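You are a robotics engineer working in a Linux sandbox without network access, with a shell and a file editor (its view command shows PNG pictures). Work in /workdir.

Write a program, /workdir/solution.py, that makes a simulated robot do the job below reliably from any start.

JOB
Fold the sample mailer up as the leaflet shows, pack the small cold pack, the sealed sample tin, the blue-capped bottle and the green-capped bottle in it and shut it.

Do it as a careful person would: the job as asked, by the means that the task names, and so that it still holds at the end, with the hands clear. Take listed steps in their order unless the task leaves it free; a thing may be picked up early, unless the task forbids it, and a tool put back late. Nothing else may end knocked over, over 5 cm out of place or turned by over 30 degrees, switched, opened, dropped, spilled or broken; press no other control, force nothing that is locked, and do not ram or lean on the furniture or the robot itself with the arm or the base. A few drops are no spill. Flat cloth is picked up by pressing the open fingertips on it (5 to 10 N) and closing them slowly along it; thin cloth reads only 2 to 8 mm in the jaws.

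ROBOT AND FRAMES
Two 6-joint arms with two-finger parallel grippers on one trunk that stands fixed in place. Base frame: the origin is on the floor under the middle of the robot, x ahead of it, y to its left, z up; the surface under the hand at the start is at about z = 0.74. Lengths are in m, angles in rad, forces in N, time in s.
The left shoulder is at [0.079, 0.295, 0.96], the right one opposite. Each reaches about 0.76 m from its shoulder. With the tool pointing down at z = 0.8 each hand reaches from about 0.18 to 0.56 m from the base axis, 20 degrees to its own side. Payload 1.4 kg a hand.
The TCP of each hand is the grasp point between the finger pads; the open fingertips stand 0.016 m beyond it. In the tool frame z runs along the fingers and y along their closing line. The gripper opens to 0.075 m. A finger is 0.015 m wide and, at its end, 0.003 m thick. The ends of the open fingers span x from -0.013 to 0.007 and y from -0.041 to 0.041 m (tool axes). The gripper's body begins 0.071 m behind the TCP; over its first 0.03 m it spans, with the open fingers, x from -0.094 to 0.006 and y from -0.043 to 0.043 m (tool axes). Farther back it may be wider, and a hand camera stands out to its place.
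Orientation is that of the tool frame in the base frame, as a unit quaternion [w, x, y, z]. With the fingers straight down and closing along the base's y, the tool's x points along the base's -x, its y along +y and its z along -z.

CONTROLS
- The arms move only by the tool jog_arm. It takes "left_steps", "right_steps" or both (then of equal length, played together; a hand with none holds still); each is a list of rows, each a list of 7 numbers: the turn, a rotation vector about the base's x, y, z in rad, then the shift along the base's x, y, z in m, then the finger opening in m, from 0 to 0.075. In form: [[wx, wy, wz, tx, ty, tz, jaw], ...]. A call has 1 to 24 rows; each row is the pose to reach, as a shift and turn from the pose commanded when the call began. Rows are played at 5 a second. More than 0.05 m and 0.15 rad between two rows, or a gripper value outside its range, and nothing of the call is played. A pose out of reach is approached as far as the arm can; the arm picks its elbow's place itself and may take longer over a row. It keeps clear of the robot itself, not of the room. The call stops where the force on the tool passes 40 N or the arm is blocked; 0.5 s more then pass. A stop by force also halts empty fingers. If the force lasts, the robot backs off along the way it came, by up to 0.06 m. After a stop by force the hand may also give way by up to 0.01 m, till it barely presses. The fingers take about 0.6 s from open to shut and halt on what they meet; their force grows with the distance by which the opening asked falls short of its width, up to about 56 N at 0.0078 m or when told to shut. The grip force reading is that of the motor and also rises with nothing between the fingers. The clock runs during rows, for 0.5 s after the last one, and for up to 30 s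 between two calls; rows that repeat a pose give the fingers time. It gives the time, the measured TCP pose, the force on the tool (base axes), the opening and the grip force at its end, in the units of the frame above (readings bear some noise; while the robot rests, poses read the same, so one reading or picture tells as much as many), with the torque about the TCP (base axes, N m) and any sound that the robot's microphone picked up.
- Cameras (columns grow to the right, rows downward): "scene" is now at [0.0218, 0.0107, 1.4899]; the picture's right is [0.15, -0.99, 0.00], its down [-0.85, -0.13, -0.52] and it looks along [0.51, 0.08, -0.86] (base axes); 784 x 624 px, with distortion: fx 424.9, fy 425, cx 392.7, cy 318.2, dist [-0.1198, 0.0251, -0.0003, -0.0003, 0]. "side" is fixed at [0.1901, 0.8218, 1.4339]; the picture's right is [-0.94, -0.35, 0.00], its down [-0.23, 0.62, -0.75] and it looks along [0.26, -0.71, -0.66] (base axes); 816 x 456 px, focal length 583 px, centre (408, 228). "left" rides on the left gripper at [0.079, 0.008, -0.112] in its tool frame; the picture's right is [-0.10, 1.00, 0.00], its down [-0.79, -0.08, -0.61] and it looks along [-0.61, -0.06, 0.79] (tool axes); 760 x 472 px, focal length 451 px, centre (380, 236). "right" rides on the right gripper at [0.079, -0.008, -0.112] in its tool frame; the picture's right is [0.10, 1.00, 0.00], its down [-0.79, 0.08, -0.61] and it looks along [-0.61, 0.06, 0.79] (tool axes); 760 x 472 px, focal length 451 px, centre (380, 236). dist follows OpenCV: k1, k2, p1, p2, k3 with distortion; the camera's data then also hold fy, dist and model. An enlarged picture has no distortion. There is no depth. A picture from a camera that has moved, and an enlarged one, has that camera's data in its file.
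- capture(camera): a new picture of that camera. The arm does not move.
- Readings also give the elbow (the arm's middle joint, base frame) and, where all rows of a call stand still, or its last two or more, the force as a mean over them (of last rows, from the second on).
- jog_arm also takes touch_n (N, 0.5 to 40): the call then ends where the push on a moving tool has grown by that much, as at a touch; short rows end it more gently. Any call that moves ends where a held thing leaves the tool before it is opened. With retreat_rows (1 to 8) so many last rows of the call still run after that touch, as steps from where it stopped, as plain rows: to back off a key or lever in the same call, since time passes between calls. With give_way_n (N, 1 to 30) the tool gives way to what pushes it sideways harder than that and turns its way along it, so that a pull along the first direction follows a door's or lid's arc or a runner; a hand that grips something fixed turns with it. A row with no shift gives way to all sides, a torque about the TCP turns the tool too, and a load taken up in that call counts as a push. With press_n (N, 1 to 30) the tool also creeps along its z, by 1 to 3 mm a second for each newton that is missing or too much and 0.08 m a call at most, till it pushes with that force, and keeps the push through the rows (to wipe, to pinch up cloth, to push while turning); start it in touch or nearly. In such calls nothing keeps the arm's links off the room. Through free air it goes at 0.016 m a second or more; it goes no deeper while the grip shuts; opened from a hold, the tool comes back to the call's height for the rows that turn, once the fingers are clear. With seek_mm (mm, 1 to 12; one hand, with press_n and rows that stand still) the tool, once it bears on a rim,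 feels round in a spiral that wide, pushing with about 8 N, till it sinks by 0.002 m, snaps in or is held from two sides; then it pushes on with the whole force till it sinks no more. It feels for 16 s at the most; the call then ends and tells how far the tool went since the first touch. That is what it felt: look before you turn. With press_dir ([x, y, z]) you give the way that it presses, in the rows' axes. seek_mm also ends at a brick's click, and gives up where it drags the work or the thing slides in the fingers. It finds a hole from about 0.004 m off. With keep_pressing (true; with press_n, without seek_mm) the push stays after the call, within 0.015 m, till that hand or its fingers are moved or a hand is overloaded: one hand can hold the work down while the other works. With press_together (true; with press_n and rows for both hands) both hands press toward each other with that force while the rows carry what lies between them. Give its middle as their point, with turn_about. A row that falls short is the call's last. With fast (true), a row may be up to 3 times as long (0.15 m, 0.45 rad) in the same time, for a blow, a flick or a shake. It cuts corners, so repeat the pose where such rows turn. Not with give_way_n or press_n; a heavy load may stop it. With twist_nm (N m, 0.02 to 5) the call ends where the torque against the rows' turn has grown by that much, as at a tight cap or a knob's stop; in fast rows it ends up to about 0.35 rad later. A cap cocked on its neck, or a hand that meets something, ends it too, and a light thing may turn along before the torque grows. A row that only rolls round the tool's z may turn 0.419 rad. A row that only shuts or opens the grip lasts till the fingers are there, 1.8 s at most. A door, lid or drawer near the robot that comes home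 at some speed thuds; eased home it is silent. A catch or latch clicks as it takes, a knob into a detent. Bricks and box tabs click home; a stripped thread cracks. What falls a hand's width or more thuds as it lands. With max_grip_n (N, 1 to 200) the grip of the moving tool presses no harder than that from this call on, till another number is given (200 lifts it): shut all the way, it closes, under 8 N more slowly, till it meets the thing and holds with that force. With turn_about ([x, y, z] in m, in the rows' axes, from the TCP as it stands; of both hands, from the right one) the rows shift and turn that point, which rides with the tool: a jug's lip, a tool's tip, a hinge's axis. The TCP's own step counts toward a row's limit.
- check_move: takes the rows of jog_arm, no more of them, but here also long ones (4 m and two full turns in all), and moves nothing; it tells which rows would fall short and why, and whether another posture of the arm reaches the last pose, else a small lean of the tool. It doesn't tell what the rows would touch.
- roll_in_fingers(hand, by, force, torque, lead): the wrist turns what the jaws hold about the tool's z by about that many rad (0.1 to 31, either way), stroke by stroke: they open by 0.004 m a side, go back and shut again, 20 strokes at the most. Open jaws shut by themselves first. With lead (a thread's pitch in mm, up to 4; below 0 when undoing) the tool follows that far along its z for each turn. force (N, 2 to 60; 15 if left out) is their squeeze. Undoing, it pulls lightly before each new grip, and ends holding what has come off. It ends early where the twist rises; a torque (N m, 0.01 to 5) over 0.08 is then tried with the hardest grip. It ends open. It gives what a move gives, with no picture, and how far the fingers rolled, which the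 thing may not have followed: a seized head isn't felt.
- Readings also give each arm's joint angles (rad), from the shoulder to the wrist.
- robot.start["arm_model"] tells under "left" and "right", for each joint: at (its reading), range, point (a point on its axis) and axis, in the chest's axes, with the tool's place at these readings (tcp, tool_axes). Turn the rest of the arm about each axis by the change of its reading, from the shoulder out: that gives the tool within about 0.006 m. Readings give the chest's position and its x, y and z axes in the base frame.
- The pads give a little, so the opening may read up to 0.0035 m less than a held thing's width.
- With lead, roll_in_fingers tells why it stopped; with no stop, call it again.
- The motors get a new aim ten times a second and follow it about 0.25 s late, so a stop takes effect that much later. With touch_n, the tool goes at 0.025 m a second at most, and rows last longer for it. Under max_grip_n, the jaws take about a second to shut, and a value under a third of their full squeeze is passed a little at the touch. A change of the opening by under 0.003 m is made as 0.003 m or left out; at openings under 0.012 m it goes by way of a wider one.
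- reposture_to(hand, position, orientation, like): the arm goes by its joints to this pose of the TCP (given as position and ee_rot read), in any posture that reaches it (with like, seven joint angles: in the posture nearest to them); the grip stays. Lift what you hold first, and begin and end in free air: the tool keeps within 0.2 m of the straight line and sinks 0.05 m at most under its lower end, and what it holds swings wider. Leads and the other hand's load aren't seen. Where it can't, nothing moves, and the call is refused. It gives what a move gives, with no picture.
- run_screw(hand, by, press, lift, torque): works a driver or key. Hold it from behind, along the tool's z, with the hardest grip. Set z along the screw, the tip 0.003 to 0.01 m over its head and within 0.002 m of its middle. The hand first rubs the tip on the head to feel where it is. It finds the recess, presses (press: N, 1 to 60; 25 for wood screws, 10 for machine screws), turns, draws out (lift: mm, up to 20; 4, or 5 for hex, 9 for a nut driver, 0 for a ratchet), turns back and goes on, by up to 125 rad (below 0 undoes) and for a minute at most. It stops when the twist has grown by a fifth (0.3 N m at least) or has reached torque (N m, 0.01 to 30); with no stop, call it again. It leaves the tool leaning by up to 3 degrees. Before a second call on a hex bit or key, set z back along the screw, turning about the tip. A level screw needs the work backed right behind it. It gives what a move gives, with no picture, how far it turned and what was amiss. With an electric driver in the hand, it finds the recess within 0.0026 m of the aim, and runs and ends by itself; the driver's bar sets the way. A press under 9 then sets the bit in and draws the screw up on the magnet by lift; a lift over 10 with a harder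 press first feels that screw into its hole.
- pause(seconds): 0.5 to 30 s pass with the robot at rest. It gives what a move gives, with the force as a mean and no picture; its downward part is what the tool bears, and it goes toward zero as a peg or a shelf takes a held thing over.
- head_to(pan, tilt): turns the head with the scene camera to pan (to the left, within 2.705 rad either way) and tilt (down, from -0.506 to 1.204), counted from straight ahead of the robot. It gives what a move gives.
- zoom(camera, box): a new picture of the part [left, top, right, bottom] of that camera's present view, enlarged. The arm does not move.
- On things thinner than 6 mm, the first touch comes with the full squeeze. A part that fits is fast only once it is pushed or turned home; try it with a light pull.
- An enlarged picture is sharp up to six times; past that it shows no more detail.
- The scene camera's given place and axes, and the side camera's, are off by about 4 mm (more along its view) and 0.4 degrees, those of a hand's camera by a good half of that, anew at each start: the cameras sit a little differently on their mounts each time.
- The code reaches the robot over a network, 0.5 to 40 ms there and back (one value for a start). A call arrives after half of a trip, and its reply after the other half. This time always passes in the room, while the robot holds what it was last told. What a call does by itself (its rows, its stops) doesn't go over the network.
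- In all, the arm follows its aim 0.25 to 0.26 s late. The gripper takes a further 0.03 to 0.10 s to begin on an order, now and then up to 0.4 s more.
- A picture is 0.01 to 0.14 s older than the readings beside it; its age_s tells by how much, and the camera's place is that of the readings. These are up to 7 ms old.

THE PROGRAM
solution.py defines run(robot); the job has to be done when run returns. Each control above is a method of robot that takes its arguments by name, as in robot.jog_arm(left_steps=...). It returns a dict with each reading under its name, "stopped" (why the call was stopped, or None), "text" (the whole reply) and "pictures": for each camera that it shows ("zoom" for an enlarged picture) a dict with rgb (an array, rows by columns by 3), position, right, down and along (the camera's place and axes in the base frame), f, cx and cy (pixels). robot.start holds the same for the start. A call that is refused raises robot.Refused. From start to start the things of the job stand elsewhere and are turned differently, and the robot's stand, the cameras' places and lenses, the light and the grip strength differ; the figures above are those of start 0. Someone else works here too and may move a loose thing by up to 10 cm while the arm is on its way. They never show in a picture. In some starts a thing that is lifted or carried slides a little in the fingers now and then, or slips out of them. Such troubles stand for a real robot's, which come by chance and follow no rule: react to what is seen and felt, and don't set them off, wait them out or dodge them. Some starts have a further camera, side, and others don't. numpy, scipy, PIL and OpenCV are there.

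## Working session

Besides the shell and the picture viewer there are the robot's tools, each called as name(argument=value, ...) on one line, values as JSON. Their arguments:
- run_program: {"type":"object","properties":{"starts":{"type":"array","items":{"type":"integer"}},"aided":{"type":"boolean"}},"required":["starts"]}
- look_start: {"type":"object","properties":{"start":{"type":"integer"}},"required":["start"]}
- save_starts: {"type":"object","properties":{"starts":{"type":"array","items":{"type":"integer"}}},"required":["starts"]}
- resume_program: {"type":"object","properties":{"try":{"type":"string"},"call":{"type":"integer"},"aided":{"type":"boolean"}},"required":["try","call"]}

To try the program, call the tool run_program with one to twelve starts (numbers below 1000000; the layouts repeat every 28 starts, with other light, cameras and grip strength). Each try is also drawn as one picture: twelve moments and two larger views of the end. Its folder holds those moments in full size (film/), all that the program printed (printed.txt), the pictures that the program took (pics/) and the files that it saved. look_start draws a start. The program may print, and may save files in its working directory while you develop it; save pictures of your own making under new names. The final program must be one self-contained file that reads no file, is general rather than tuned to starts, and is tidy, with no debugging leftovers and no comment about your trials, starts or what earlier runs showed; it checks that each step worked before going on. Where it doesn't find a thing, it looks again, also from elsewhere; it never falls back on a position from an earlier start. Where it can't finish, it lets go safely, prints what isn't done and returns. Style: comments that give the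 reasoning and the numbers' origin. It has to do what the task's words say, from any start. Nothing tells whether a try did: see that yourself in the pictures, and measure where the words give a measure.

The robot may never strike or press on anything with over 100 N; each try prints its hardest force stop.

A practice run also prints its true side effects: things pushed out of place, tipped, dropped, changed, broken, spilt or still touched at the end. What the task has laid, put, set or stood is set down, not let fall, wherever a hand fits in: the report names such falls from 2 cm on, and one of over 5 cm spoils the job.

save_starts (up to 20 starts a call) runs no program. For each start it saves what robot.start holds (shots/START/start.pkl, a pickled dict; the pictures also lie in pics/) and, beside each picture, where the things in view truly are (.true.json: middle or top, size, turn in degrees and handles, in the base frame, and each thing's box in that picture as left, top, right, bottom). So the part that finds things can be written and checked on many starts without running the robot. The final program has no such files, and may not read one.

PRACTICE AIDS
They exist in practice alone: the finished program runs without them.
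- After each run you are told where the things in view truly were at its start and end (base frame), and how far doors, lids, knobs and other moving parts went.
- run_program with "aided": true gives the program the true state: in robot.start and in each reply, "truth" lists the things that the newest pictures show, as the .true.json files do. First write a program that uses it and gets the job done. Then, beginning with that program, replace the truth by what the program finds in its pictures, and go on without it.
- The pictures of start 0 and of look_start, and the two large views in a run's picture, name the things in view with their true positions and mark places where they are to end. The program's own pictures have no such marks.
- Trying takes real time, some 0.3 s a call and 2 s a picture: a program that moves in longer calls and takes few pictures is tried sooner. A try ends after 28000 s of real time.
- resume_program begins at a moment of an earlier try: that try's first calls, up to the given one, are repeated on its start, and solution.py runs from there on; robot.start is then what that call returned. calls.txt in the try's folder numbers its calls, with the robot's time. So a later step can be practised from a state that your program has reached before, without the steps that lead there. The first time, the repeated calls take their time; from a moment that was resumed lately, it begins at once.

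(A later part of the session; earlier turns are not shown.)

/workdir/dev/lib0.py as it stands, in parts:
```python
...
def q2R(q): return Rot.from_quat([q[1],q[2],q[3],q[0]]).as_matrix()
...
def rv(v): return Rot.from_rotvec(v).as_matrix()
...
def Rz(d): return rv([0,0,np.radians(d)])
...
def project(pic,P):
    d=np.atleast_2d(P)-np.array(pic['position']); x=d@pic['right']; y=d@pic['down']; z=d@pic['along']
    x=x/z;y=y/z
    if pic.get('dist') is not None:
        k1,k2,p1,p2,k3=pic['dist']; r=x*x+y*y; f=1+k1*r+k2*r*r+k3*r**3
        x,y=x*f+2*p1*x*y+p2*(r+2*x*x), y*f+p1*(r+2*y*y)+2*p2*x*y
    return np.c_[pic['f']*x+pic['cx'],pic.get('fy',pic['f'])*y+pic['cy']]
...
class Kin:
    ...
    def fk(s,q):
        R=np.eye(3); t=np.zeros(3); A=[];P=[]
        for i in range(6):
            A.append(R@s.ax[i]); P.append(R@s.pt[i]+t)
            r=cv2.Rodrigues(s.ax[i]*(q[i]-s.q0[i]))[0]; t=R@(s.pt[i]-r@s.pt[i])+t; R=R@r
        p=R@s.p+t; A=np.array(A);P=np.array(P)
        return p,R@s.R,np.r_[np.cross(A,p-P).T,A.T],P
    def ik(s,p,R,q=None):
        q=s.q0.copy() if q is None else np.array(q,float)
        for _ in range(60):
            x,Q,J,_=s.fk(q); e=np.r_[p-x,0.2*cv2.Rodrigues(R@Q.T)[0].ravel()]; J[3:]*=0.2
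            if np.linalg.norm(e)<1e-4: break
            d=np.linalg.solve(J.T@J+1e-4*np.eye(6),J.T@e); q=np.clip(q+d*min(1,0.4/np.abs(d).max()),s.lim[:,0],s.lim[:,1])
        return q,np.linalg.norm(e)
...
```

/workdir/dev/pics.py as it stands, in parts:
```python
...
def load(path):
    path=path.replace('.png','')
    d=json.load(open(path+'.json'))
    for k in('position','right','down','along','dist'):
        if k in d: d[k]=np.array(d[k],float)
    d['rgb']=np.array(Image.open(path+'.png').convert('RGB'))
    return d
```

run_program(starts=[0,7], aided=true)

```text
start 0: the program ran to its end; ended at 131 s after 173 calls; force stops 0; side effects: none; picture: runs/005_start0/film.png
truly, at the start (base frame, m): sample mailer middle [0.434, 0.024, 0.741], turned -102.0 degrees; small cold pack middle [0.553, -0.292, 0.749], turned -42.0 degrees; sample mailer inside top [0.438, 0.023, 0.743], turned -102.0 degrees; sealed sample tin middle [0.346, -0.294, 0.751], turned 144.0 degrees; blue-capped bottle middle [0.389, 0.423, 0.753], turned -12.0 degrees; green-capped bottle middle [0.626, 0.329, 0.753], turned -111.0 degrees; sample mailer right front ear middle [0.324, -0.079, 0.741], turned to -0.0 degrees (shut 90.0, open 0.0); sample mailer left front ear middle [0.377, 0.163, 0.741], turned to -0.0 degrees (shut 90.0, open 0.0); sample mailer right outer wall middle [0.405, -0.109, 0.741], turned to -0.0 degrees (shut 90.0, open 0.0); sample mailer right wall top middle [0.397, -0.144, 0.741], turned to 0.0 degrees (shut 90.0, open 0.0); sample mailer right inner wall middle [0.39, -0.179, 0.741], turned to 0.0 degrees (shut 90.0, open 0.0); sample mailer front wall middle [0.35, 0.042, 0.741], turned to 0.0 degrees (shut 90.0, open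 0.0); sample mailer left wall top middle [0.47, 0.192, 0.741], turned to 0.0 degrees (shut 90.0, open 0.0); sample mailer left outer wall middle [0.463, 0.157, 0.741], turned to -0.0 degrees (shut 90.0, open 0.0); sample mailer left inner wall middle [0.478, 0.226, 0.741], turned to 0.0 degrees (shut 90.0, open 0.0); sample mailer right back ear middle [0.49, -0.115, 0.741], turned to 0.0 degrees (shut 90.0, open 0.0)
truly, at the end (base frame, m): sample mailer middle [0.434, 0.024, 0.741], turned -102.0 degrees; small cold pack middle [0.553, -0.292, 0.749], turned -42.0 degrees; sample mailer inside top [0.438, 0.023, 0.743], turned -102.0 degrees; sealed sample tin middle [0.346, -0.294, 0.751], turned 144.0 degrees; blue-capped bottle middle [0.389, 0.423, 0.753], turned -12.0 degrees; green-capped bottle middle [0.626, 0.329, 0.753], turned -111.0 degrees; sample mailer right inner wall middle [0.39, -0.179, 0.741], turned to 0.0 degrees (shut 90.0, open 0.0); sample mailer left inner wall middle [0.478, 0.226, 0.741], turned to 0.0 degrees (shut 90.0, open 0.0); sample mailer left front ear middle [0.377, 0.163, 0.741], turned to -0.0 degrees (shut 90.0, open 0.0); sample mailer right wall top middle [0.397, -0.144, 0.741], turned to 0.0 degrees (shut 90.0, open 0.0); sample mailer left wall top middle [0.47, 0.192, 0.741], turned to 0.0 degrees (shut 90.0, open 0.0); sample mailer left outer wall middle [0.463, 0.157, 0.741], turned to -0.0 degrees (shut 90.0, open 0.0); sample mailer right outer wall middle [0.405, -0.109, 0.741], turned to -0.0 degrees (shut 90.0, open 0.0); sample mailer right front ear middle [0.324, -0.079, 0.741], turned to -0.0 degrees (shut 90.0, open 0.0); sample mailer right back ear middle [0.49, -0.115, 0.741], turned to 0.0 degrees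 (shut 90.0, open 0.0)
truly, parts that move: sample mailer right front ear turns from 90 (shut) to 0 (open) degrees: -0 at the start, -0 to -0 on the way, -0 at the end; sample mailer left front ear turns from 90 (shut) to 0 (open) degrees: -0 at the start, -0 to -0 on the way, -0 at the end; sample mailer right outer wall turns from 90 (shut) to 0 (open) degrees: -0 at the start, -0 to -0 on the way, -0 at the end; sample mailer right wall top turns from 90 (shut) to 0 (open) degrees: 0 at the start, 0 to 0 on the way, 0 at the end; sample mailer right inner wall turns from 90 (shut) to 0 (open) degrees: 0 at the start, 0 to 0 on the way, 0 at the end; sample mailer front wall turns from 90 (shut) to 0 (open) degrees: 0 at the start, 0 to 0 on the way, 0 at the end; sample mailer left wall top turns from 90 (shut) to 0 (open) degrees: 0 at the start, 0 to 0 on the way, 0 at the end; sample mailer left outer wall turns from 90 (shut) to 0 (open) degrees: -0 at the start, -0 to -0 on the way, -0 at the end
time: 2.6
left_position: [0.3012, 0.421, 0.9742]
left_ee_rot: [-0.006, -0.003, 1.0, 0.005]
left_wrist_force: [1.2, 0.4, -0.4]
left_torque: [0.06, -0.02, 0.02]
left_gripper_width: 0.0751
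left_gripper_force: 0.1
left_joint angles: [-0.394, 0.15, 0.0, 1.688, 1.311, 1.585, -0.391]
left_elbow: [0.1149, 0

start 7: the program ran to its end; ended at 126 s after 173 calls; force stops 0; side effects: none; picture: runs/005_start7/film.png
truly, at the start (base frame, m): sample mailer middle [0.428, -0.019, 0.741], turned -92.0 degrees; small cold pack middle [0.541, -0.385, 0.749], turned -165.0 degrees; sample mailer inside top [0.432, -0.019, 0.743], turned -92.0 degrees; sealed sample tin middle [0.587, -0.238, 0.751], turned 45.0 degrees; blue-capped bottle middle [0.308, 0.208, 0.753], turned -66.0 degrees; green-capped bottle middle [0.409, 0.379, 0.753], turned -124.0 degrees; sample mailer left front ear middle [0.348, 0.108, 0.741], turned to -0.0 degrees (shut 90.0, open 0.0); sample mailer left outer wall middle [0.433, 0.117, 0.741], turned to -0.0 degrees (shut 90.0, open 0.0); sample mailer front wall middle [0.342, -0.016, 0.741], turned to 0.0 degrees (shut 90.0, open 0.0); sample mailer left wall top middle [0.435, 0.153, 0.741], turned to 0.0 degrees (shut 90.0, open 0.0); sample mailer left inner wall middle [0.436, 0.188, 0.741], turned to 0.0 degrees (shut 90.0, open 0.0); sample mailer left back ear middle [0.518, 0.101, 0.741], turned to 0.0 degrees (shut 90.0, open 0.0); sample mailer back wall middle [0.515, -0.022, 0.741], turned to -0.0 degrees (shut 90.0, open 0.0); sample mailer right front ear middle [0.338, -0.139, 0.741], turned to -0.0 degrees (shut 90.0, open 0.0); sample mailer right outer wall middle [0.423, -0.155, 0.741], turned to -0.0 degrees (shut 90.0, open 0.0); sample mailer left lid wing middle [0.604, 0.09, 0.741], turned to 0.0 degrees (shut 90.0, open 0.0)
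truly, at the end (base frame, m): sample mailer middle [0.428, -0.019, 0.741], turned -92.0 degrees; small cold pack middle [0.541, -0.385, 0.749], turned -165.0 degrees; sample mailer inside top [0.432, -0.019, 0.743], turned -92.0 degrees; sealed sample tin middle [0.587, -0.238, 0.751], turned 45.0 degrees; blue-capped bottle middle [0.308, 0.208, 0.753], turned -66.0 degrees; green-capped bottle middle [0.409, 0.379, 0.753], turned -124.0 degrees; sample mailer right inner wall middle [0.42, -0.226, 0.741], turned to 0.0 degrees (shut 90.0, open 0.0); sample mailer right wall top middle [0.421, -0.191, 0.741], turned to 0.0 degrees (shut 90.0, open 0.0); sample mailer left inner wall middle [0.436, 0.188, 0.741], turned to 0.0 degrees (shut 90.0, open 0.0); sample mailer right front ear middle [0.338, -0.139, 0.741], turned to -0.0 degrees (shut 90.0, open 0.0); sample mailer right outer wall middle [0.423, -0.155, 0.741], turned to -0.0 degrees (shut 90.0, open 0.0); sample mailer left wall top middle [0.435, 0.153, 0.741], turned to 0.0 degrees (shut 90.0, open 0.0); sample mailer left front ear middle [0.348, 0.108, 0.741], turned to -0.0 degrees (shut 90.0, open 0.0); sample mailer left outer wall middle [0.433, 0.117, 0.741], turned to -0.0 degrees (shut 90.0, open 0.0); sample mailer right back ear middle [0.508, -0.146, 0.741], turned to 0.0 degrees (shut 90.0, open 0.0)
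truly, parts that move: sample mailer left front ear turns from 90 (shut) to 0 (open) degrees: -0 at the start, -0 to -0 on the way, -0 at the end; sample mailer left outer wall turns from 90 (shut) to 0 (open) degrees: -0 at the start, -0 to -0 on the way, -0 at the end; sample mailer front wall turns from 90 (shut) to 0 (open) degrees: 0 at the start, 0 to 0 on the way, 0 at the end; sample mailer left wall top turns from 90 (shut) to 0 (open) degrees: 0 at the start, 0 to 0 on the way, 0 at the end; sample mailer left inner wall turns from 90 (shut) to 0 (open) degrees: 0 at the start, 0 to 0 on the way, 0 at the end; sample mailer left back ear turns from 90 (shut) to 0 (open) degrees: 0 at the start, 0 to 0 on the way, 0 at the end; sample mailer back wall turns from 90 (shut) to 0 (open) degrees: -0 at the start, -0 to -0 on the way, -0 at the end; sample mailer right front ear turns from 90 (shut) to 0 (open) degrees: -0 at the start, -0 to -0 on the way, -0 at the end
time: 2.3
left_position: [0.3051, 0.4226, 0.9776]
left_ee_rot: [0.001, -0.003, 1.0, 0.006]
left_wrist_force: [1.1, 0.8, 0.4]
left_torque: [0.03, -0.05, 0.04]
left_gripper_width: 0.075
left_gripper_force: 0.0
left_joint angles: [-0.396, 0.154, 0.0, 1.67, 1.312, 1.581, -0.391]
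left_elbow: [0.1159, 0.3
```

```bash
cd /workdir; ls runs; tail -5 runs/005_start0/calls.txt
```

```text
002_start0
003_start0
004_start0
005_start0
005_start7
169 126.8 s jog_arm
170 127.5 s jog_arm
171 128.4 s jog_arm
172 128.4 s capture
173 131.3 s jog_arm
```

```bash
cd /workdir; cat > /tmp/a.py <<'EOF'
import sys; sys.path.insert(0,'dev')
from lib0 import *
import matplotlib
EOF
python3 /tmp/a.py 2>&1 | tail -1; pip list 2>/dev/null | head -40
cat > /tmp/a.py <<'EOF'
import sys; sys.path.insert(0,'dev')
from lib0 import *
for s in (0,7):
  D=pickle.load(open(f'runs/005_start{s}/log.pkl','rb'))
  for h in('left','right'):
    K=Kin(D['model'][h],np.array([0,0,0.96])); prev=None; rows=[]
    for e in D['log']:
        if e['h']!=h: continue
        q=np.array(e['r'][h+'_joint angles'])[[0,1,3,4,5,6]]
        qc,_=K.ik(e['p'],e['R'],q)
        x,Q,J,_=K.fk(q)
        qm,_=K.ik(np.array(e['r'][h+'_position']),q2R(e['r'][h+'_ee_rot']),q)
        tau=J.T@np.r_[e['r'][h+'_wrist_force'],e['r'][h+'_torque']]
        if prev is not None: rows.append(np.r_[qc-prev[0],qm-prev[1],qc-qm,tau,(x-e['r'][h+'_position'])*1000])
        prev=(qc,qm)
    r=np.array(rows); print(s,h,'fk err',np.abs(r[:,24:]).max(0))
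    for j in range(6):
        mv=r[:,6+j]; er=r[:,12+j]; pos=mv>0.006; neg=mv<-0.006
        k=np.polyfit(er,r[:,18+j],1)
        print('  j',j,'err+ %.4f sd %.4f  err- %.4f sd %.4f  stuck n %d  range %.4f %.4f  tau/err %.1f off %.2f res %.2f'%(er[pos].mean(),er[pos].std(),er[neg].mean(),er[neg].std(),(~pos&~neg).sum(),er.min(),er.max(),k[0],k[1],np.std(r[:,18+j]-np.polyval(k,er))))
EOF
python3 /tmp/a.py
```

```text
ModuleNotFoundError: No module named 'matplotlib'
0 left fk err [0.9346 0.6338 0.752 ]
  j 0 err+ 0.0044 sd 0.0020  err- -0.0047 sd 0.0014  stuck n 13  range -0.0069 0.0076  tau/err -33.5 off -0.08 res 0.31
  j 1 err+ 0.0153 sd 0.0039  err- -0.0172 sd 0.0046  stuck n 23  range -0.0267 0.0214  tau/err 11.9 off 0.07 res 0.38
  j 2 err+ 0.0064 sd 0.0049  err- -0.0135 sd 0.0058  stuck n 9  range -0.0240 0.0163  tau/err -72.8 off -0.09 res 0.66
  j 3 err+ 0.0082 sd 0.0073  err- -0.0070 sd 0.0058  stuck n 3  range -0.0223 0.0202  tau/err 36.6 off 0.07 res 0.67
  j 4 err+ 0.0082 sd 0.0026  err- -0.0079 sd 0.0029  stuck n 11  range -0.0138 0.0126  tau/err 3.8 off 0.05 res 0.13
  j 5 err+ 0.0063 sd 0.0023  err- -0.0074 sd 0.0030  stuck n 10  range -0.0147 0.0102  tau/err -7.1 off -0.02 res 0.09
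0 right fk err [0.6547 0.7328 0.9559]
  j 0 err+ 0.0178 sd 0.0177  err- 0.0150 sd 0.0200  stuck n 13  range -0.0086 0.0471  tau/err 0.8 off -0.02 res 0.34
  j 1 err+ 0.0110 sd 0.0251  err- -0.0148 sd 0.0218  stuck n 10  range -0.0536 0.0580  tau/err 8.0 off 0.17 res 0.52
  j 2 err+ 0.0007 sd 0.0303  err- -0.0110 sd 0.0331  stuck n 4  range -0.0780 0.0651  tau/err -4.0 off 0.09 res 1.25
  j 3 err+ 0.0302 sd 0.0400  err- 0.0168 sd 0.0432  stuck n 8  range -0.0425 0.1004  tau/err 0.6 off 0.07 res 1.04
  j 4 err+ 0.0358 sd 0.0435  err- 0.0327 sd 0.0389  stuck n 10  range -0.0343 0.1015  tau/err -0.3 off 0.01 res 0.11
  j 5 err+ 0.0421 sd 0.0326  err- 0.0282 sd 0.0324  stuck n 10  range -0.0136 0.0946  tau/err 0.2 off -0.01 res 0.11
7 left fk err [0.6073 0.6948 0.7161]
  j 0 err+ 0.0022 sd 0.0037  err- -0.0046 sd 0.0020  stuck n 15  range -0.0089 0.0083  tau/err -23.3 off -0.04 res 0.29
  j 1 err+ 0.0121 sd 0.0026  err- -0.0179 sd 0.0102  stuck n 19  range -0.0386 0.0236  tau/err 17.6 off 0.20 res 0.38
  j 2 err+ 0.0080 sd 0.0078  err- -0.0091 sd 0.0092  stuck n 8  range -0.0234 0.0353  tau/err -70.2 off 0.16 res 0.83
  j 3 err+ 0.0062 sd 0.0075  err- -0.0103 sd 0.0061  stuck n 4  range -0.0282 0.0178  tau/err 44.5 off 0.20 res 0.71
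  j 4 err+ 0.0066 sd 0.0057  err- -0.0090 sd 0.0033  stuck n 11  range -0.0177 0.0137  tau/err -0.1 off 0.03 res 0.11
  j 5 err+ 0.0053 sd 0.0025  err- -0.0069 sd 0.0028  stuck n 13  range -0.0120 0.0093  tau/err -5.4 off -0.02 res 0.11
7 right fk err [0.865  0.8442 0.9718]
  j 0 err+ 0.0049 sd 0.0022  err- -0.0032 sd 0.0026  stuck n 13  range -0.0083 0.0089  tau/err -13.9 off 0.00 res 0.26
  j 1 err+ 0.0163 sd 0.0072  err- -0.0167 sd 0.0088  stuck n 17  range -0.0268 0.0331  tau/err 10.9 off 0.11 res 0.42
  j 2 err+ 0.0082 sd 0.0057  err- -0.0138 sd 0.0089  stuck n 5  range -0.0419 0.0249  tau/err -66.5 off -0.20 res 0.59
  j 3 err+ 0.0102 sd 0.0085  err- -0.0080 sd 0.0060  stuck n 4  range -0.0222 0.0280  tau/err 42.6 off -0.11 res 0.58
  j 4 err+ 0.0078 sd 0.0024  err- -0.0053 sd 0.0031  stuck n 7  range -0.0132 0.0111  tau/err -1.1 off 0.02 res 0.12
  j 5 err+ 0.0097 sd 0.0027  err- -0.0063 sd 0.0034  stuck n 10  range -0.0126 0.0149  tau/err -5.8 off 0.00 res 0.08
```

```bash
cd /workdir; cat > /tmp/a.py <<'EOF'
import sys; sys.path.insert(0,'dev')
from lib0 import *
D=pickle.load(open(f'runs/005_start0/log.pkl','rb'))
keys=set()
for s in (0,7):
  for i,e in enumerate(pickle.load(open(f'runs/005_start{s}/log.pkl','rb'))['log']):
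    for k in e['r']:
        if k not in keys: keys.add(k); print(s,i,k,e['r'][k])
h='right'
for i,e in enumerate(D['log']):
    if e['h']==h and i%4==0: print(i,((np.array(e['r'][h+'_position'])-e['p'])*1000).round(0),np.degrees(Rot.from_matrix(q2R(e['r'][h+'_ee_rot'])@e['R'].T).as_rotvec()).round(1),e['r'][h+'_joint angles'],e['r']['stopped'])
for s,h in ((0,'left'),(7,'right')):
    D=pickle.load(open(f'runs/005_start{s}/log.pkl','rb')); K=Kin(D['model'][h],np.array([0,0,0.96])); A=[];y=[]
    for e in D['log']:
        if e['h']!=h: continue
        q=np.array(e['r'][h+'_joint angles'])[[0,1,3,4,5,6]]
        qc,_=K.ik(e['p'],e['R'],q); qm,_=K.ik(np.array(e['r'][h+'_position']),q2R(e['r'][h+'_ee_rot']),q); J=K.fk(q)[2]
        A.append(-np.linalg.inv(J.T)*(qc-qm)); y.append(np.r_[e['r'][h+'_wrist_force'],e['r'][h+'_torque']])
    A=np.array(A);y=np.array(y)
    for sl in (slice(0,3),slice(3,6)):
        k=np.linalg.lstsq(A[:,sl].reshape(-1,6),y[:,sl].ravel(),rcond=None)[0]; print(s,h,k,np.std(A[:,sl]@k-y[:,sl]),np.std(y[:,sl]))
EOF
python3 /tmp/a.py
```

```text
0 0 stopped None
0 0 time 5.0
0 0 left_position [0.4297, 0.1496, 0.8232]
0 0 left_ee_rot [0.242, 0.146, 0.922, -0.264]
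0 0 left_wrist_force [-0.1, 0.3, 1.3]
0 0 left_torque [0.04, 0.06, 0.0]
0 0 left_gripper_width 0.0
0 0 left_gripper_force 39.3
0 0 left_joint angles [0.183, 0.408, 0.0, 2.138, 0.035, 1.068, 0.014]
0 0 left_elbow [0.1831, 0.2771, 1.2019]
0 0 right_position [0.3047, -0.4232, 0.9774]
0 0 right_ee_rot [0.004, 0.004, 1.0, -0.009]
0 0 right_wrist_force [2.2, -1.1, 0.5]
0 0 right_torque [-0.12, -0.02, -0.04]
0 0 right_gripper_width 0.0751
0 0 right_gripper_force 0.0
0 0 right_joint angles [-0.398, 0.148, 0.0, 1.676, 1.306, 1.585, -0.391]
0 0 right_elbow [0.114, -0.3232, 1.2209]
0 0 left joints allow a turn about the tool's z of [2.094, -2.094]
0 0 chest position [-0.0002, -0.0001, 0.9601]
0 0 chest axes [[1.0, 0.0, 0.0], [0.0, 1.0, 0.0], [0.0, 0.0, 1.0]]
0 0 head pan, tilt [0.155, 1.028]
0 56 right joints allow a turn about the tool's z of [1.92, -2.269]
0 83 right hand out of reach, approached as far as the arm can row 1 (row 1: the arm can't take that pose from this posture; short by 0.01 m and 0.07 rad)
56 [ 1. -1.  5.] [ 0.3 -0.6  0.1] [0.649, 0.84, 0.0, 1.244, 0.731, 1.494, 0.122] None
60 [1. 0. 3.] [-0.1 -0.9  0.4] [0.634, 0.974, 0.0, 0.96, 0.977, 1.48, 0.307] None
64 [-3. -0. -5.] [-0.8  0.8  0.1] [0.62, 0.862, 0.0, 1.204, 1.14, 1.351, 0.202] None
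68 [-1. -1. -6.] [-0.9  0.8 -0.3] [0.716, 0.545, 0.0, 1.899, 0.192, 1.105, -0.583] None
72 [1. 0. 4.] [ 1.2 -0.1  0.1] [0.845, 0.939, 0.0, 1.031, 1.079, 1.724, 0.054] None
76 [ 1.  2. -9.] [-0.5 -0.1 -0.1] [0.787, 0.883, 0.0, 1.075, 1.115, 1.574, -0.873] None
80 [-2.  3.  7.] [ 0.7 -0.2  0.9] [0.689, 1.18, 0.0, 0.599, 1.141, 1.607, 0.38] None
84 [ 9. -1. -4.] [ 2.6 -1.6  1.7] [0.672, 0.845, 0.0, 1.166, 0.969, 1.508, -0.047] None
88 [10. -0. -5.] [ 1.9 -0.6  2.8] [0.464, 0.188, 0.0, 2.431, -0.344, 1.283, -0.583] None
92 [11. -2.  4.] [3.2 1.1 3.6] [0.986, 0.787, 0.0, 1.487, 0.576, 2.012, -0.531] None
96 [ 7. -3. -7.] [1.5 0.8 3. ] [0.436, 0.536, 0.0, 1.836, 0.134, 1.197, -1.07] None
100 [ 9. -1.  2.] [ 3.4 -0.   1.8] [0.483, 0.611, 0.0, 1.553, 0.782, 0.953, -1.119] None
104 [10. -3.  2.] [ 0.7 -4.3  1.8] [0.583, 0.609, 0.0, 1.529, 0.737, 1.703, 0.838] None
108 [10. -1.  3.] [3.6 0.3 2. ] [0.447, 0.867, 0.0, 1.204, 0.92, 1.155, -1.155] None
0 left [27.0076 31.2779 18.1176  1.7541 10.5774  2.4023] 1.1349168191638086 2.043531010513348
0 left [-2.2604  0.7722 -0.1736  1.6045  4.1934  3.1784] 0.026734917686860253 0.039485378260463486
7 right [ 9.4703 26.0092 11.9668 -0.7483 11.4127  3.6275] 1.2535798025206675 2.0693235575491005
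7 right [-2.7214  0.7655 -0.0694  0.9366  2.779   3.1782] 0.030096152310239436 0.03953810520293744
```

```bash
cd /workdir; cat > dev/pnp.py <<'EOF'
from lib0 import *
HALF=[(-108.3,0),(-109.8,5.6),(-113.8,9.6),(-119.3,11.2),(-119.3,100.7),(-117.3,100.7),(-116,124.8),(-101.6,150),(-60.5,150),(-56.5,146),None,
 (-55.6,150),(-55.6,169),(-51.6,169),(-47.5,237),None,(47.5,237),(51.6,169),(55.6,169),(55.6,150),None,(57.5,146),(61.5,150),(101.6,150),(116,124.8),(117.3,100.7),None,
 (124.3,103),(128.3,112),(134,121),(142,130),(153,139),(166.6,148.3),(198.3,148.3),(218.3,93.3),(224.5,93.3),(224.5,87.8),(262,87.8),(270,86.2),(277.6,81.4),(282.4,74.2),(284,65.8),(284,0),None,
 (17,94.5),(17,99),(40,99),(40,94.5),(17,94.5),None,(-40,94.5),(-40,99),(-17,99),(-17,94.5),(-40,94.5)]
def samples(step=3):
    P=[];N=[];I=[]
    for i,(a,b) in enumerate(zip(HALF[:-1],HALF[1:])):
        if a is None or b is None: continue
        a=np.array(a,float);b=np.array(b,float);L=np.linalg.norm(b-a); d=(b-a)/L; n=np.array([-d[1],d[0]])
        if i>=len(HALF)-11: n=-n
        k=max(1,int((L-2)/step))
        for t in (np.arange(k)+.5)/k:
            p=a+d*(1+t*(L-2))
            for s in(1,-1): P.append([p[0],s*p[1],3]); N.append([n[0],s*n[1],0]); I.append(i)
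    return np.array(P)/1000,np.array(N),np.array(I)
SP,SN,SI=samples()
def cardness(rgb):
    f=cv2.GaussianBlur(rgb.astype(np.float32),(0,0),0.8)
    return f[...,0]-0.5*f[...,1]-0.5*f[...,2], f.sum(2)/3
def campose(pic): 
    u,_,v=np.linalg.svd(np.array([pic['right'],pic['down'],pic['along']]).T); return np.array(pic['position']),u@v
def withpose(pic,c,R): return dict(pic,position=c,right=R[:,0],down=R[:,1],along=R[:,2])
def fit(pic,o,Rm,radii=(60,40,25,12,6,4,3)):
    c,R=campose(pic); F,B=cardness(pic['rgb']); H,W=F.shape
    ref=np.median(F[F>0.6*np.percentile(F,99)]); bref=np.median(B[F>0.6*np.percentile(F,99)])
    dark=cv2.dilate(cv2.morphologyEx(((B<0.5*bref)&(F<0.3*ref)).astype(np.uint8),cv2.MORPH_OPEN,np.ones((7,7))),np.ones((7,7))).astype(np.float32)
    G=np.clip(F/ref,0,1)
    P=o+SP@Rm.T; N=SN@Rm.T
    for r in radii:
        for it in range(2):
            p=withpose(pic,c,R); uv=project(p,P); T=project(p,P+1e-3*np.cross([0,0,1],N))-uv; m=project(p,P+1e-3*N)-uv
            n=np.c_[T[:,1],-T[:,0]]; n/=np.linalg.norm(n,axis=1)[:,None]; n*=np.sign((n*m).sum(1))[:,None]
            ds=max(0.5,r/20); s=np.arange(-r-2*ds,r+2*ds+.01,ds); X=(uv[:,None]+s[None,:,None]*n[:,None]-0.5).astype(np.float32)
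            g=cv2.remap(G,X[...,0],X[...,1],cv2.INTER_LINEAR); dk=cv2.remap(dark,X[...,0],X[...,1],cv2.INTER_LINEAR,borderValue=1)
            cr=(g[:,:-1]>=.5)&(g[:,1:]<.5)&(dk[:,:-1]+dk[:,1:]==0)
            pos=s[:-1]+ds*(g[:,:-1]-.5)/np.maximum(g[:,:-1]-g[:,1:],1e-6)
            k=np.argmin(np.where(cr,np.abs(pos),1e9),1); ok=cr.any(1)&((P-c)@R[:,2]>0.03); d=pos[np.arange(len(k)),k]
            J=[]
            for a in range(6):
                e=np.zeros(6);e[a]=1e-5
                J.append(((project(withpose(pic,c+e[:3],rv(e[3:])@R),P)-uv)*n).sum(1)/1e-5)
            J=np.array(J).T[ok]; y=d[ok]; w=np.ones(len(y)); x=np.zeros(6)
            for _ in range(5):
                x=np.linalg.solve(J.T@(J*w[:,None])+np.diag([1e3*r*r]*3+[10*r*r]*3),J.T@(w*y)); w=1/(1+((y-J@x)/(r/5))**2)**2
            c=c+x[:3]; R=rv(x[3:])@R
    mm=d/np.abs((m*n).sum(1))
    return c,R,ok,d,mm
EOF
cat > /tmp/a.py <<'EOF'
import sys; sys.path.insert(0,'dev')
from pnp import *
res={}; out=[]
for s in (0,7):
    D=pickle.load(open(f'runs/005_start{s}/log.pkl','rb')); t=D['t']; o=np.array([*t['centre'][:2],0.74]); Rm=Rz(t['yaw']+90)
    for i,e in enumerate(D['log']):
        if 'pic' not in e: continue
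        h=e['h']; c0,R0=campose(e['pic']); c,R,ok,d,mm=fit(e['pic'],o,Rm)
        p=np.array(e['r'][h+'_position']); Q=q2R(e['r'][h+'_ee_rot']); tip=p+Q@[0,0,.016]
        tt=c+R@R0.T@(tip-c0); w=np.degrees(Rot.from_matrix(R@R0.T).as_rotvec())
        good=ok&(np.abs(d)<1.5)
        if i%8<4: print(s,h,i,'n',good.sum(),ok.sum(),'rms %.2f'%np.sqrt(np.mean(d[good]**2)),'tip',((tt-tip)*1000).round(1),'rot',w.round(1),'tool',(Q.T@w).round(1))
        out.append(dict(s=s,h=h,i=i,dt=tt-tip,dR=R@R0.T,n=good.sum(),fr=good.sum()/ok.sum(),e={k:v for k,v in e.items() if k!='pic'},model=D['model'][h],prev=D['log'][i-1]['r']))
        if good.sum()>0.85*ok.sum():
            for j in np.where(ok)[0]: res.setdefault(SI[j],[]).append(mm[j])
pickle.dump(out,open('/tmp/pnp.pkl','wb'))
print([(HALF[j],round(float(np.median(v)),1)) for j,v in sorted(res.items())])
EOF
time python3 /tmp/a.py
```

```text
0 left 0 n 275 276 rms 0.35 tip [ 2.6 -2.7  9.1] rot [-1.8 -3.6  1. ] tool [ 0.4 -4.1  0.6]
0 left 3 n 280 288 rms 0.43 tip [ 3.8 -3.3  7.8] rot [-1.9 -3.5  1. ] tool [ 0.8 -4.   0.5]
0 left 8 n 283 284 rms 0.29 tip [ -1.8 -12.9  10.8] rot [-3.  -2.9  0.4] tool [-1.9 -3.8 -0.4]
0 left 11 n 288 289 rms 0.28 tip [ -1.9 -12.4  12.5] rot [-2.9 -3.   0.3] tool [-1.8 -3.8 -0.2]
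0 left 16 n 282 290 rms 0.44 tip [  1.7 -10.7   1.9] rot [-2.3 -3.2  1.2] tool [ 0.5 -4.   0.1]
0 left 19 n 296 302 rms 0.41 tip [  2.1 -10.1   1.4] rot [-2.2 -3.3  1.3] tool [ 0.2 -4.2  0.2]
0 left 24 n 218 218 rms 0.48 tip [ 2.8 -3.6  2.9] rot [-1.9 -3.6  0.9] tool [ 2.6 -3.2  0.5]
0 left 27 n 200 201 rms 0.48 tip [ 3.2 -0.4  3.9] rot [-1.9 -3.4  1.1] tool [ 2.9 -2.8  0.4]
0 left 32 n 221 221 rms 0.33 tip [ -0.6 -13.1  -1.4] rot [-3.9 -2.5  1.3] tool [ 0.5 -3.8 -2.9]
0 left 35 n 236 236 rms 0.37 tip [ -1.5 -15.1  -3. ] rot [-3.6 -2.7  1.2] tool [ 0.1 -4.  -2.3]
0 left 40 n 196 198 rms 0.38 tip [ -1.8 -14.2   1. ] rot [-3.8 -2.3  1.1] tool [-1.  -3.6 -2.7]
0 left 43 n 175 177 rms 0.29 tip [ -3.6 -16.2   2.1] rot [-3.8 -2.3  0.7] tool [-1.4 -3.7 -2.1]
0 left 48 n 347 349 rms 0.32 tip [ -0.2 -10.8  10.8] rot [-2.4 -3.2  0.7] tool [-1.7 -3.7  0.5]
0 left 51 n 371 374 rms 0.34 tip [  0.4 -10.1  10.5] rot [-2.2 -3.4  0.6] tool [-1.5 -3.8  0.7]
0 right 56 n 186 186 rms 0.37 tip [ 0.8 -6.9 -3.1] rot [-3.   0.6  0.2] tool [ 2.1  2.1 -0.7]
0 right 59 n 180 181 rms 0.43 tip [ 0.6 -7.1 -4.5] rot [-3.   0.8  0. ] tool [ 1.9  2.3 -0.5]
0 right 64 n 221 233 rms 0.39 tip [ 0.9 -4.5 -0.5] rot [-2.9  0.3  1.1] tool [ 2.7  1.6 -0.5]
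0 right 67 n 289 296 rms 0.44 tip [ 2.6 -5.4  0.2] rot [-2.7  0.2  0.8] tool [ 2.5  1.2 -0.3]
0 right 72 n 200 200 rms 0.39 tip [ 2.8 -7.6  0.3] rot [-2.9 -0.   0.5] tool [ 2.   1.9 -1. ]
0 right 75 n 193 193 rms 0.40 tip [ 0.6 -5.4  0.5] rot [-2.8 -0.1  0.8] tool [ 1.8  1.8 -1.4]
0 right 80 n 171 172 rms 0.29 tip [-1.9 -4.5 -1.9] rot [-2.8  0.5  0.7] tool [ 2.3  1.4 -1.2]
0 right 83 n 182 182 rms 0.31 tip [ -5.9 -12.  -10.4] rot [-3.8  1.6  0.4] tool [ 3.1  2.5 -1.1]
0 right 88 n 257 257 rms 0.24 tip [ 1.4 -5.7 -7.9] rot [-2.4  1.4 -0.4] tool [-0.3  2.8 -0.2]
0 right 91 n 259 259 rms 0.23 tip [ 1.  -5.4 -6.4] rot [-2.3  1.2 -0.3] tool [-0.1  2.7 -0.1]
0 right 96 n 202 203 rms 0.33 tip [ 1.4 -6.3 -6.7] rot [-2.8  1.2 -0.5] tool [-1.2  2.8  0.1]
0 right 99 n 219 219 rms 0.34 tip [ 0.1 -5.8 -5.2] rot [-3.  1. -0.] tool [-1.2  2.8 -0.5]
0 right 104 n 227 230 rms 0.43 tip [ 1.3 -4.6 -1.7] rot [-2.4  0.6  0.3] tool [ 2.3  0.  -1. ]
0 right 107 n 217 220 rms 0.42 tip [ 1.1 -5.1 -2.4] rot [-2.5  0.6  0.3] tool [ 2.3 -0.1 -1.2]
7 left 0 n 260 262 rms 0.37 tip [-0.3  6.4 -9.8] rot [2.3 3.3 2.6] tool [-2.8  2.5 -2.9]
7 left 3 n 242 245 rms 0.36 tip [ -0.3   6.4 -10. ] rot [2.3 3.2 2.5] tool [-2.8  2.4 -2.8]
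7 left 8 n 343 343 rms 0.32 tip [  1.3  13.4 -11.2] rot [3.  2.2 2.7] tool [-0.6  4.2 -1.7]
7 left 11 n 375 378 rms 0.31 tip [  0.5  10.7 -12.4] rot [2.9 2.3 2.3] tool [-0.4  4.1 -1.4]
7 left 16 n 202 204 rms 0.46 tip [-0.7  8.1 -5.8] rot [3.2 1.9 2.1] tool [-3.6  1.3 -1.8]
7 left 19 n 170 171 rms 0.47 tip [-2.3  5.1 -4.8] rot [3.3 2.5 2.1] tool [-3.9  1.4 -2.2]
7 left 24 n 190 202 rms 0.29 tip [ -0.3  10.  -13.2] rot [2.8 2.5 2.5] tool [-1.   4.1 -1.6]
7 left 27 n 217 217 rms 0.29 tip [ -1.8   7.8 -13.8] rot [2.8 3.  2.7] tool [-1.   4.2 -2.3]
7 left 32 n 221 222 rms 0.35 tip [ 0.6 14.6 -9.2] rot [3.9 2.3 2.5] tool [ 0.1  4.4 -2.8]
7 left 35 n 207 207 rms 0.24 tip [ 1.  13.9 -9.6] rot [3.9 2.3 2.3] tool [ 0.5  4.3 -2.6]
7 left 40 n 283 289 rms 0.32 tip [  0.1   9.4 -10.7] rot [2.9 1.7 2.5] tool [-3.3  2.4 -0.9]
7 left 43 n 293 298 rms 0.34 tip [  2.4  11.1 -10.8] rot [2.6 1.5 2.6] tool [-3.2  2.3 -0.7]
7 left 48 n 181 181 rms 0.27 tip [ 0.6  7.8 -5.8] rot [3.1 0.7 2. ] tool [-3.5  1.4 -0.2]
7 left 51 n 183 183 rms 0.25 tip [ 0.9  9.2 -5.8] rot [3.1 0.8 2.1] tool [-3.5  1.5 -0.3]
7 right 56 n 251 253 rms 0.35 tip [ -3.4 -12.9  -8.7] rot [-0.9  2.8 -1.5] tool [-1.5  2.5  1.7]
7 right 59 n 282 286 rms 0.38 tip [ -4.2 -10.7  -8. ] rot [-1.   2.7 -1.4] tool [-1.7  2.2  1.6]
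7 right 64 n 320 331 rms 0.50 tip [-4.2 -4.5  1.7] rot [-1.   2.3 -1.8] tool [-0.2  2.4  2.1]
7 right 67 n 306 317 rms 0.50 tip [-2.8 -7.9  2. ] rot [-1.6  2.1 -2. ] tool [0.  2.5 2.1]
7 right 72 n 324 326 rms 0.33 tip [ -1.5 -14.1  -7. ] rot [-0.7  2.3 -1.6] tool [-2.3  1.5  1.2]
7 right 75 n 298 299 rms 0.33 tip [ -2.4 -13.2  -6. ] rot [-0.9  2.5 -1.6] tool [-2.3  1.3  1.5]
7 right 80 n 319 336 rms 0.40 tip [-4.3 -7.3  0.6] rot [-1.1  2.2 -1.6] tool [-1.4  2.2  1.6]
7 right 83 n 290 305 rms 0.32 tip [ -3.  -10.9  -0.1] rot [-1.3  2.  -1.9] tool [-1.2  2.4  1.5]
7 right 88 n 225 233 rms 0.42 tip [-3.4 -2.8 -1.2] rot [-0.6  3.5 -1.4] tool [1.2 2.4 2.7]
7 right 91 n 224 233 rms 0.38 tip [-2. -4. -3.] rot [-0.6  3.5 -1.5] tool [1.6 2.1 2.8]
7 right 96 n 266 278 rms 0.48 tip [-4.9 -4.2 -6.9] rot [-0.6  3.4 -1.2] tool [0.8 2.9 2. ]
7 right 99 n 281 286 rms 0.38 tip [-3.3 -4.8 -6.6] rot [-0.2  3.  -1.6] tool [1.1 2.4 2.2]
7 right 104 n 190 190 rms 0.42 tip [-3.2 -1.4 -3.2] rot [-0.6  3.3 -1.4] tool [2.  2.2 2.1]
7 right 107 n 184 184 rms 0.36 tip [-1.8 -3.8 -4.8] rot [-0.6  3.1 -1.7] tool [2.1 2.1 2. ]
[((-108.3, 0), -0.0), ((-109.8, 5.6), 0.1), ((-113.8, 9.6), 0.1), ((-119.3, 11.2), 0.0), ((-119.3, 100.7), -0.8), ((-117.3, 100.7), -0.3), ((-116, 124.8), -0.1), ((-101.6, 150), 0.1), ((-60.5, 150), -0.8), ((-55.6, 150), -0.1), ((-55.6, 169), -0.3), ((-51.6, 169), 0.3), ((47.5, 237), 0.2), ((51.6, 169), -0.4), ((55.6, 169), -0.2), ((57.5, 146), -0.2), ((61.5, 150), 0.1), ((101.6, 150), -0.1), ((116, 124.8), -0.3), ((124.3, 103), 0.2), ((128.3, 112), 0.0), ((134, 121), -0.3), ((142, 130), -0.3), ((153, 139), -0.1), ((166.6, 148.3), 0.1), ((198.3, 148.3), 0.0), ((218.3, 93.3), -0.6), ((224.5, 93.3), 0.0), ((224.5, 87.8), -0.2), ((262, 87.8), -0.1), ((270, 86.2), -0.1), ((277.6, 81.4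), -0.1), ((282.4, 74.2), 0.0), ((284, 65.8), 0.0), ((17, 94.5), 0.1), ((17, 99), -0.2), ((40, 99), 0.2), ((40, 94.5), 0.1), ((-40, 94.5), 0.2), ((-40, 99), -0.2), ((-17, 99), 0.1), ((-17, 94.5), 0.0)]
real	0m7.872s
user	0m7.555s
sys	0m0.512s
```

```bash
cd /workdir; cat > /tmp/a.py <<'EOF'
import sys; sys.path.insert(0,'dev')
from lib0 import *
out=pickle.load(open('/tmp/pnp.pkl','rb'))
def sk(v): return np.array([[0,-v[2],v[1]],[v[2],0,-v[0]],[-v[1],v[0],0]])
for s in (0,7):
  for h in('left','right'):
    E=[e for e in out if e['s']==s and e['h']==h and e['fr']>.9 and not(s==0 and e['i']==83)]
    K=Kin(E[0]['model'],np.array([0,0,.96]))
    B={k:[] for k in('off','cam','base','grav','sgn','cmd')}; y=[]
    for e in E:
        r=e['e']['r']; q=np.array(r[h+'_joint angles'])[[0,1,3,4,5,6]]; p,R,J,P=K.fk(q); tip=p+R@[0,0,.016]
        J=J.copy(); J[:3]+=np.cross(J[3:].T,tip-p).T
        A=J[3:].T
        # gravity torques from rough masses
        ms=[(1.0,(P[1]+P[2])/2,1),(1.0,(P[2]+P[3])/2,2),(0.4,P[4],3),(0.4,P[5],4),(0.7,p+R@[-.04,0,-.1],5)]
        tau=np.array([sum(m*A[j]@np.cross(c-P[j],[0,0,-9.81]) for m,c,l in ms if l>=j) for j in range(6)])
        qc,_=K.ik(e['e']['p'],e['e']['R'],q)
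        B['off'].append(J); B['cam'].append(np.block([[R,np.zeros((3,3))],[np.zeros((3,3)),R]]))
        B['base'].append(np.block([[np.eye(3),-sk(tip-P[0])],[np.zeros((3,3)),np.eye(3)]]))
        B['grav'].append(J*tau); B['sgn'].append(J*np.tanh(tau/0.05)); B['cmd'].append(J*np.tanh((qc-q)/0.004))
        y.append(np.r_[e['dt'],Rot.from_matrix(e['dR']).as_rotvec()])
    y=np.array(y); W=np.array([1,1,1,.15,.15,.15]); print(s,h,len(E))
    pri=dict(off=[.03]*6,cam=[.003]*3+[.005]*3,base=[.003]*3+[.005]*3,grav=[.01]*6,sgn=[.01]*6,cmd=[.01]*6)
    for use in(['off','cam'],['off','cam','base'],['off','cam','grav'],['off','cam','grav','sgn'],['off','cam','grav','sgn','cmd'],['off','cam','grav','sgn','cmd','base']):
        A=np.concatenate([np.array(B[k]) for k in use],2); pr=np.concatenate([pri[k] for k in use])
        Aw=(A*W[None,:,None]).reshape(-1,A.shape[2])/.001; yw=(y*W).ravel()/.001
        x=np.linalg.solve(Aw.T@Aw+np.diag(1/pr**2),Aw.T@yw); res=y-A@x
        print('  ',use,'mm',(res[:,:3].std(0)*1000).round(1),'deg',np.degrees(res[:,3:].std(0)).round(2))
        if len(use)==5:
            for i,k in enumerate(use): print('        ',k,(x[6*i:6*i+6]*1000).round(1))
EOF
python3 /tmp/a.py
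```

```text
0 left 28
   ['off', 'cam'] mm [2.9 2.4 3.2] deg [0.6  0.56 0.29]
   ['off', 'cam', 'base'] mm [2.1 1.4 2.7] deg [0.4  0.43 0.17]
   ['off', 'cam', 'grav'] mm [2.  2.2 2.9] deg [0.66 0.56 0.21]
   ['off', 'cam', 'grav', 'sgn'] mm [2.  2.2 2.9] deg [0.67 0.56 0.19]
   ['off', 'cam', 'grav', 'sgn', 'cmd'] mm [1.5 1.9 2.7] deg [0.66 0.55 0.14]
         off [ 15.2 -51.7 -16.8 -82.2 -10.   38.1]
         cam [-5.9  2.3 -0.4 -2.1 -7.6 -1.3]
         grav [  0.    1.2  20.8 -13.8  11.6   0.1]
         sgn [  0.   -5.7  -1.9 -11.4   3.    2.7]
         cmd [-4.6 -1.4  3.5  5.9 -1.1 -1.6]
   ['off', 'cam', 'grav', 'sgn', 'cmd', 'base'] mm [1.6 1.1 2.5] deg [0.38 0.41 0.09]
0 right 27
   ['off', 'cam'] mm [3.3 3.3 3.8] deg [0.56 0.71 0.19]
   ['off', 'cam', 'base'] mm [3.2 2.8 3.6] deg [0.55 0.66 0.18]
   ['off', 'cam', 'grav'] mm [3.1 3.2 3.6] deg [0.63 0.67 0.2 ]
   ['off', 'cam', 'grav', 'sgn'] mm [3.2 3.1 3.6] deg [0.62 0.68 0.19]
   ['off', 'cam', 'grav', 'sgn', 'cmd'] mm [3.  3.1 3.6] deg [0.57 0.67 0.2 ]
         off [  1.6  30.1  -3.5  35.5  36.7 -14.6]
         cam [ 0.8  1.4 -2.  -5.   8.6 -0.6]
         grav [ 0.  -0.8 -6.5 17.1 -2.7 -0.3]
         sgn [ 0.   3.3 -0.4 -3.4 -3.1 -5.1]
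         cmd [-2.1 -0.4  1.  -2.8 -2.8 -1.2]
   ['off', 'cam', 'grav', 'sgn', 'cmd', 'base'] mm [2.9 2.8 3.5] deg [0.52 0.63 0.19]
7 left 28
   ['off', 'cam'] mm [1.6 2.5 1.8] deg [0.23 0.27 0.22]
   ['off', 'cam', 'base'] mm [0.8 1.  0.8] deg [0.13 0.16 0.15]
   ['off', 'cam', 'grav'] mm [0.9 2.3 1.3] deg [0.35 0.22 0.22]
   ['off', 'cam', 'grav', 'sgn'] mm [0.9 2.2 1.3] deg [0.4  0.21 0.21]
   ['off', 'cam', 'grav', 'sgn', 'cmd'] mm [0.8 1.8 1.2] deg [0.34 0.19 0.23]
         off [ -8.7  47.6 -35.7  42.8  38.8  17.5]
         cam [ 1.4 -1.8 -0.7 -1.9  1.6 -0.3]
         grav [ 0.  -1.7  0.   9.8  4.1 -0.7]
         sgn [  0.    5.3  -4.    5.   -3.9 -13.6]
         cmd [-5.  -1.7 -1.1 -2.  -2.   0.1]
   ['off', 'cam', 'grav', 'sgn', 'cmd', 'base'] mm [0.5 0.7 0.6] deg [0.09 0.1  0.13]
7 right 28
   ['off', 'cam'] mm [1.5 2.  1.6] deg [0.27 0.28 0.22]
   ['off', 'cam', 'base'] mm [0.7 1.  0.7] deg [0.13 0.13 0.19]
   ['off', 'cam', 'grav'] mm [0.8 1.8 1. ] deg [0.39 0.31 0.21]
   ['off', 'cam', 'grav', 'sgn'] mm [0.8 1.8 1. ] deg [0.4  0.3  0.21]
   ['off', 'cam', 'grav', 'sgn', 'cmd'] mm [0.6 1.2 0.7] deg [0.4  0.3  0.18]
         off [-16.3  43.2 -29.6  42.   -1.8  14.6]
         cam [ 3.   2.  -1.8 -0.   1.4  0.2]
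         grav [ 0.  -1.7 -1.3  8.2  1.  -0.1]
         sgn [ 0.   4.8 -3.3  7.4 -2.9 -3. ]
         cmd [-4.4 -2.2 -1.1 -2.4 -1.4 -2. ]
   ['off', 'cam', 'grav', 'sgn', 'cmd', 'base'] mm [0.4 0.5 0.4] deg [0.12 0.12 0.12]
```

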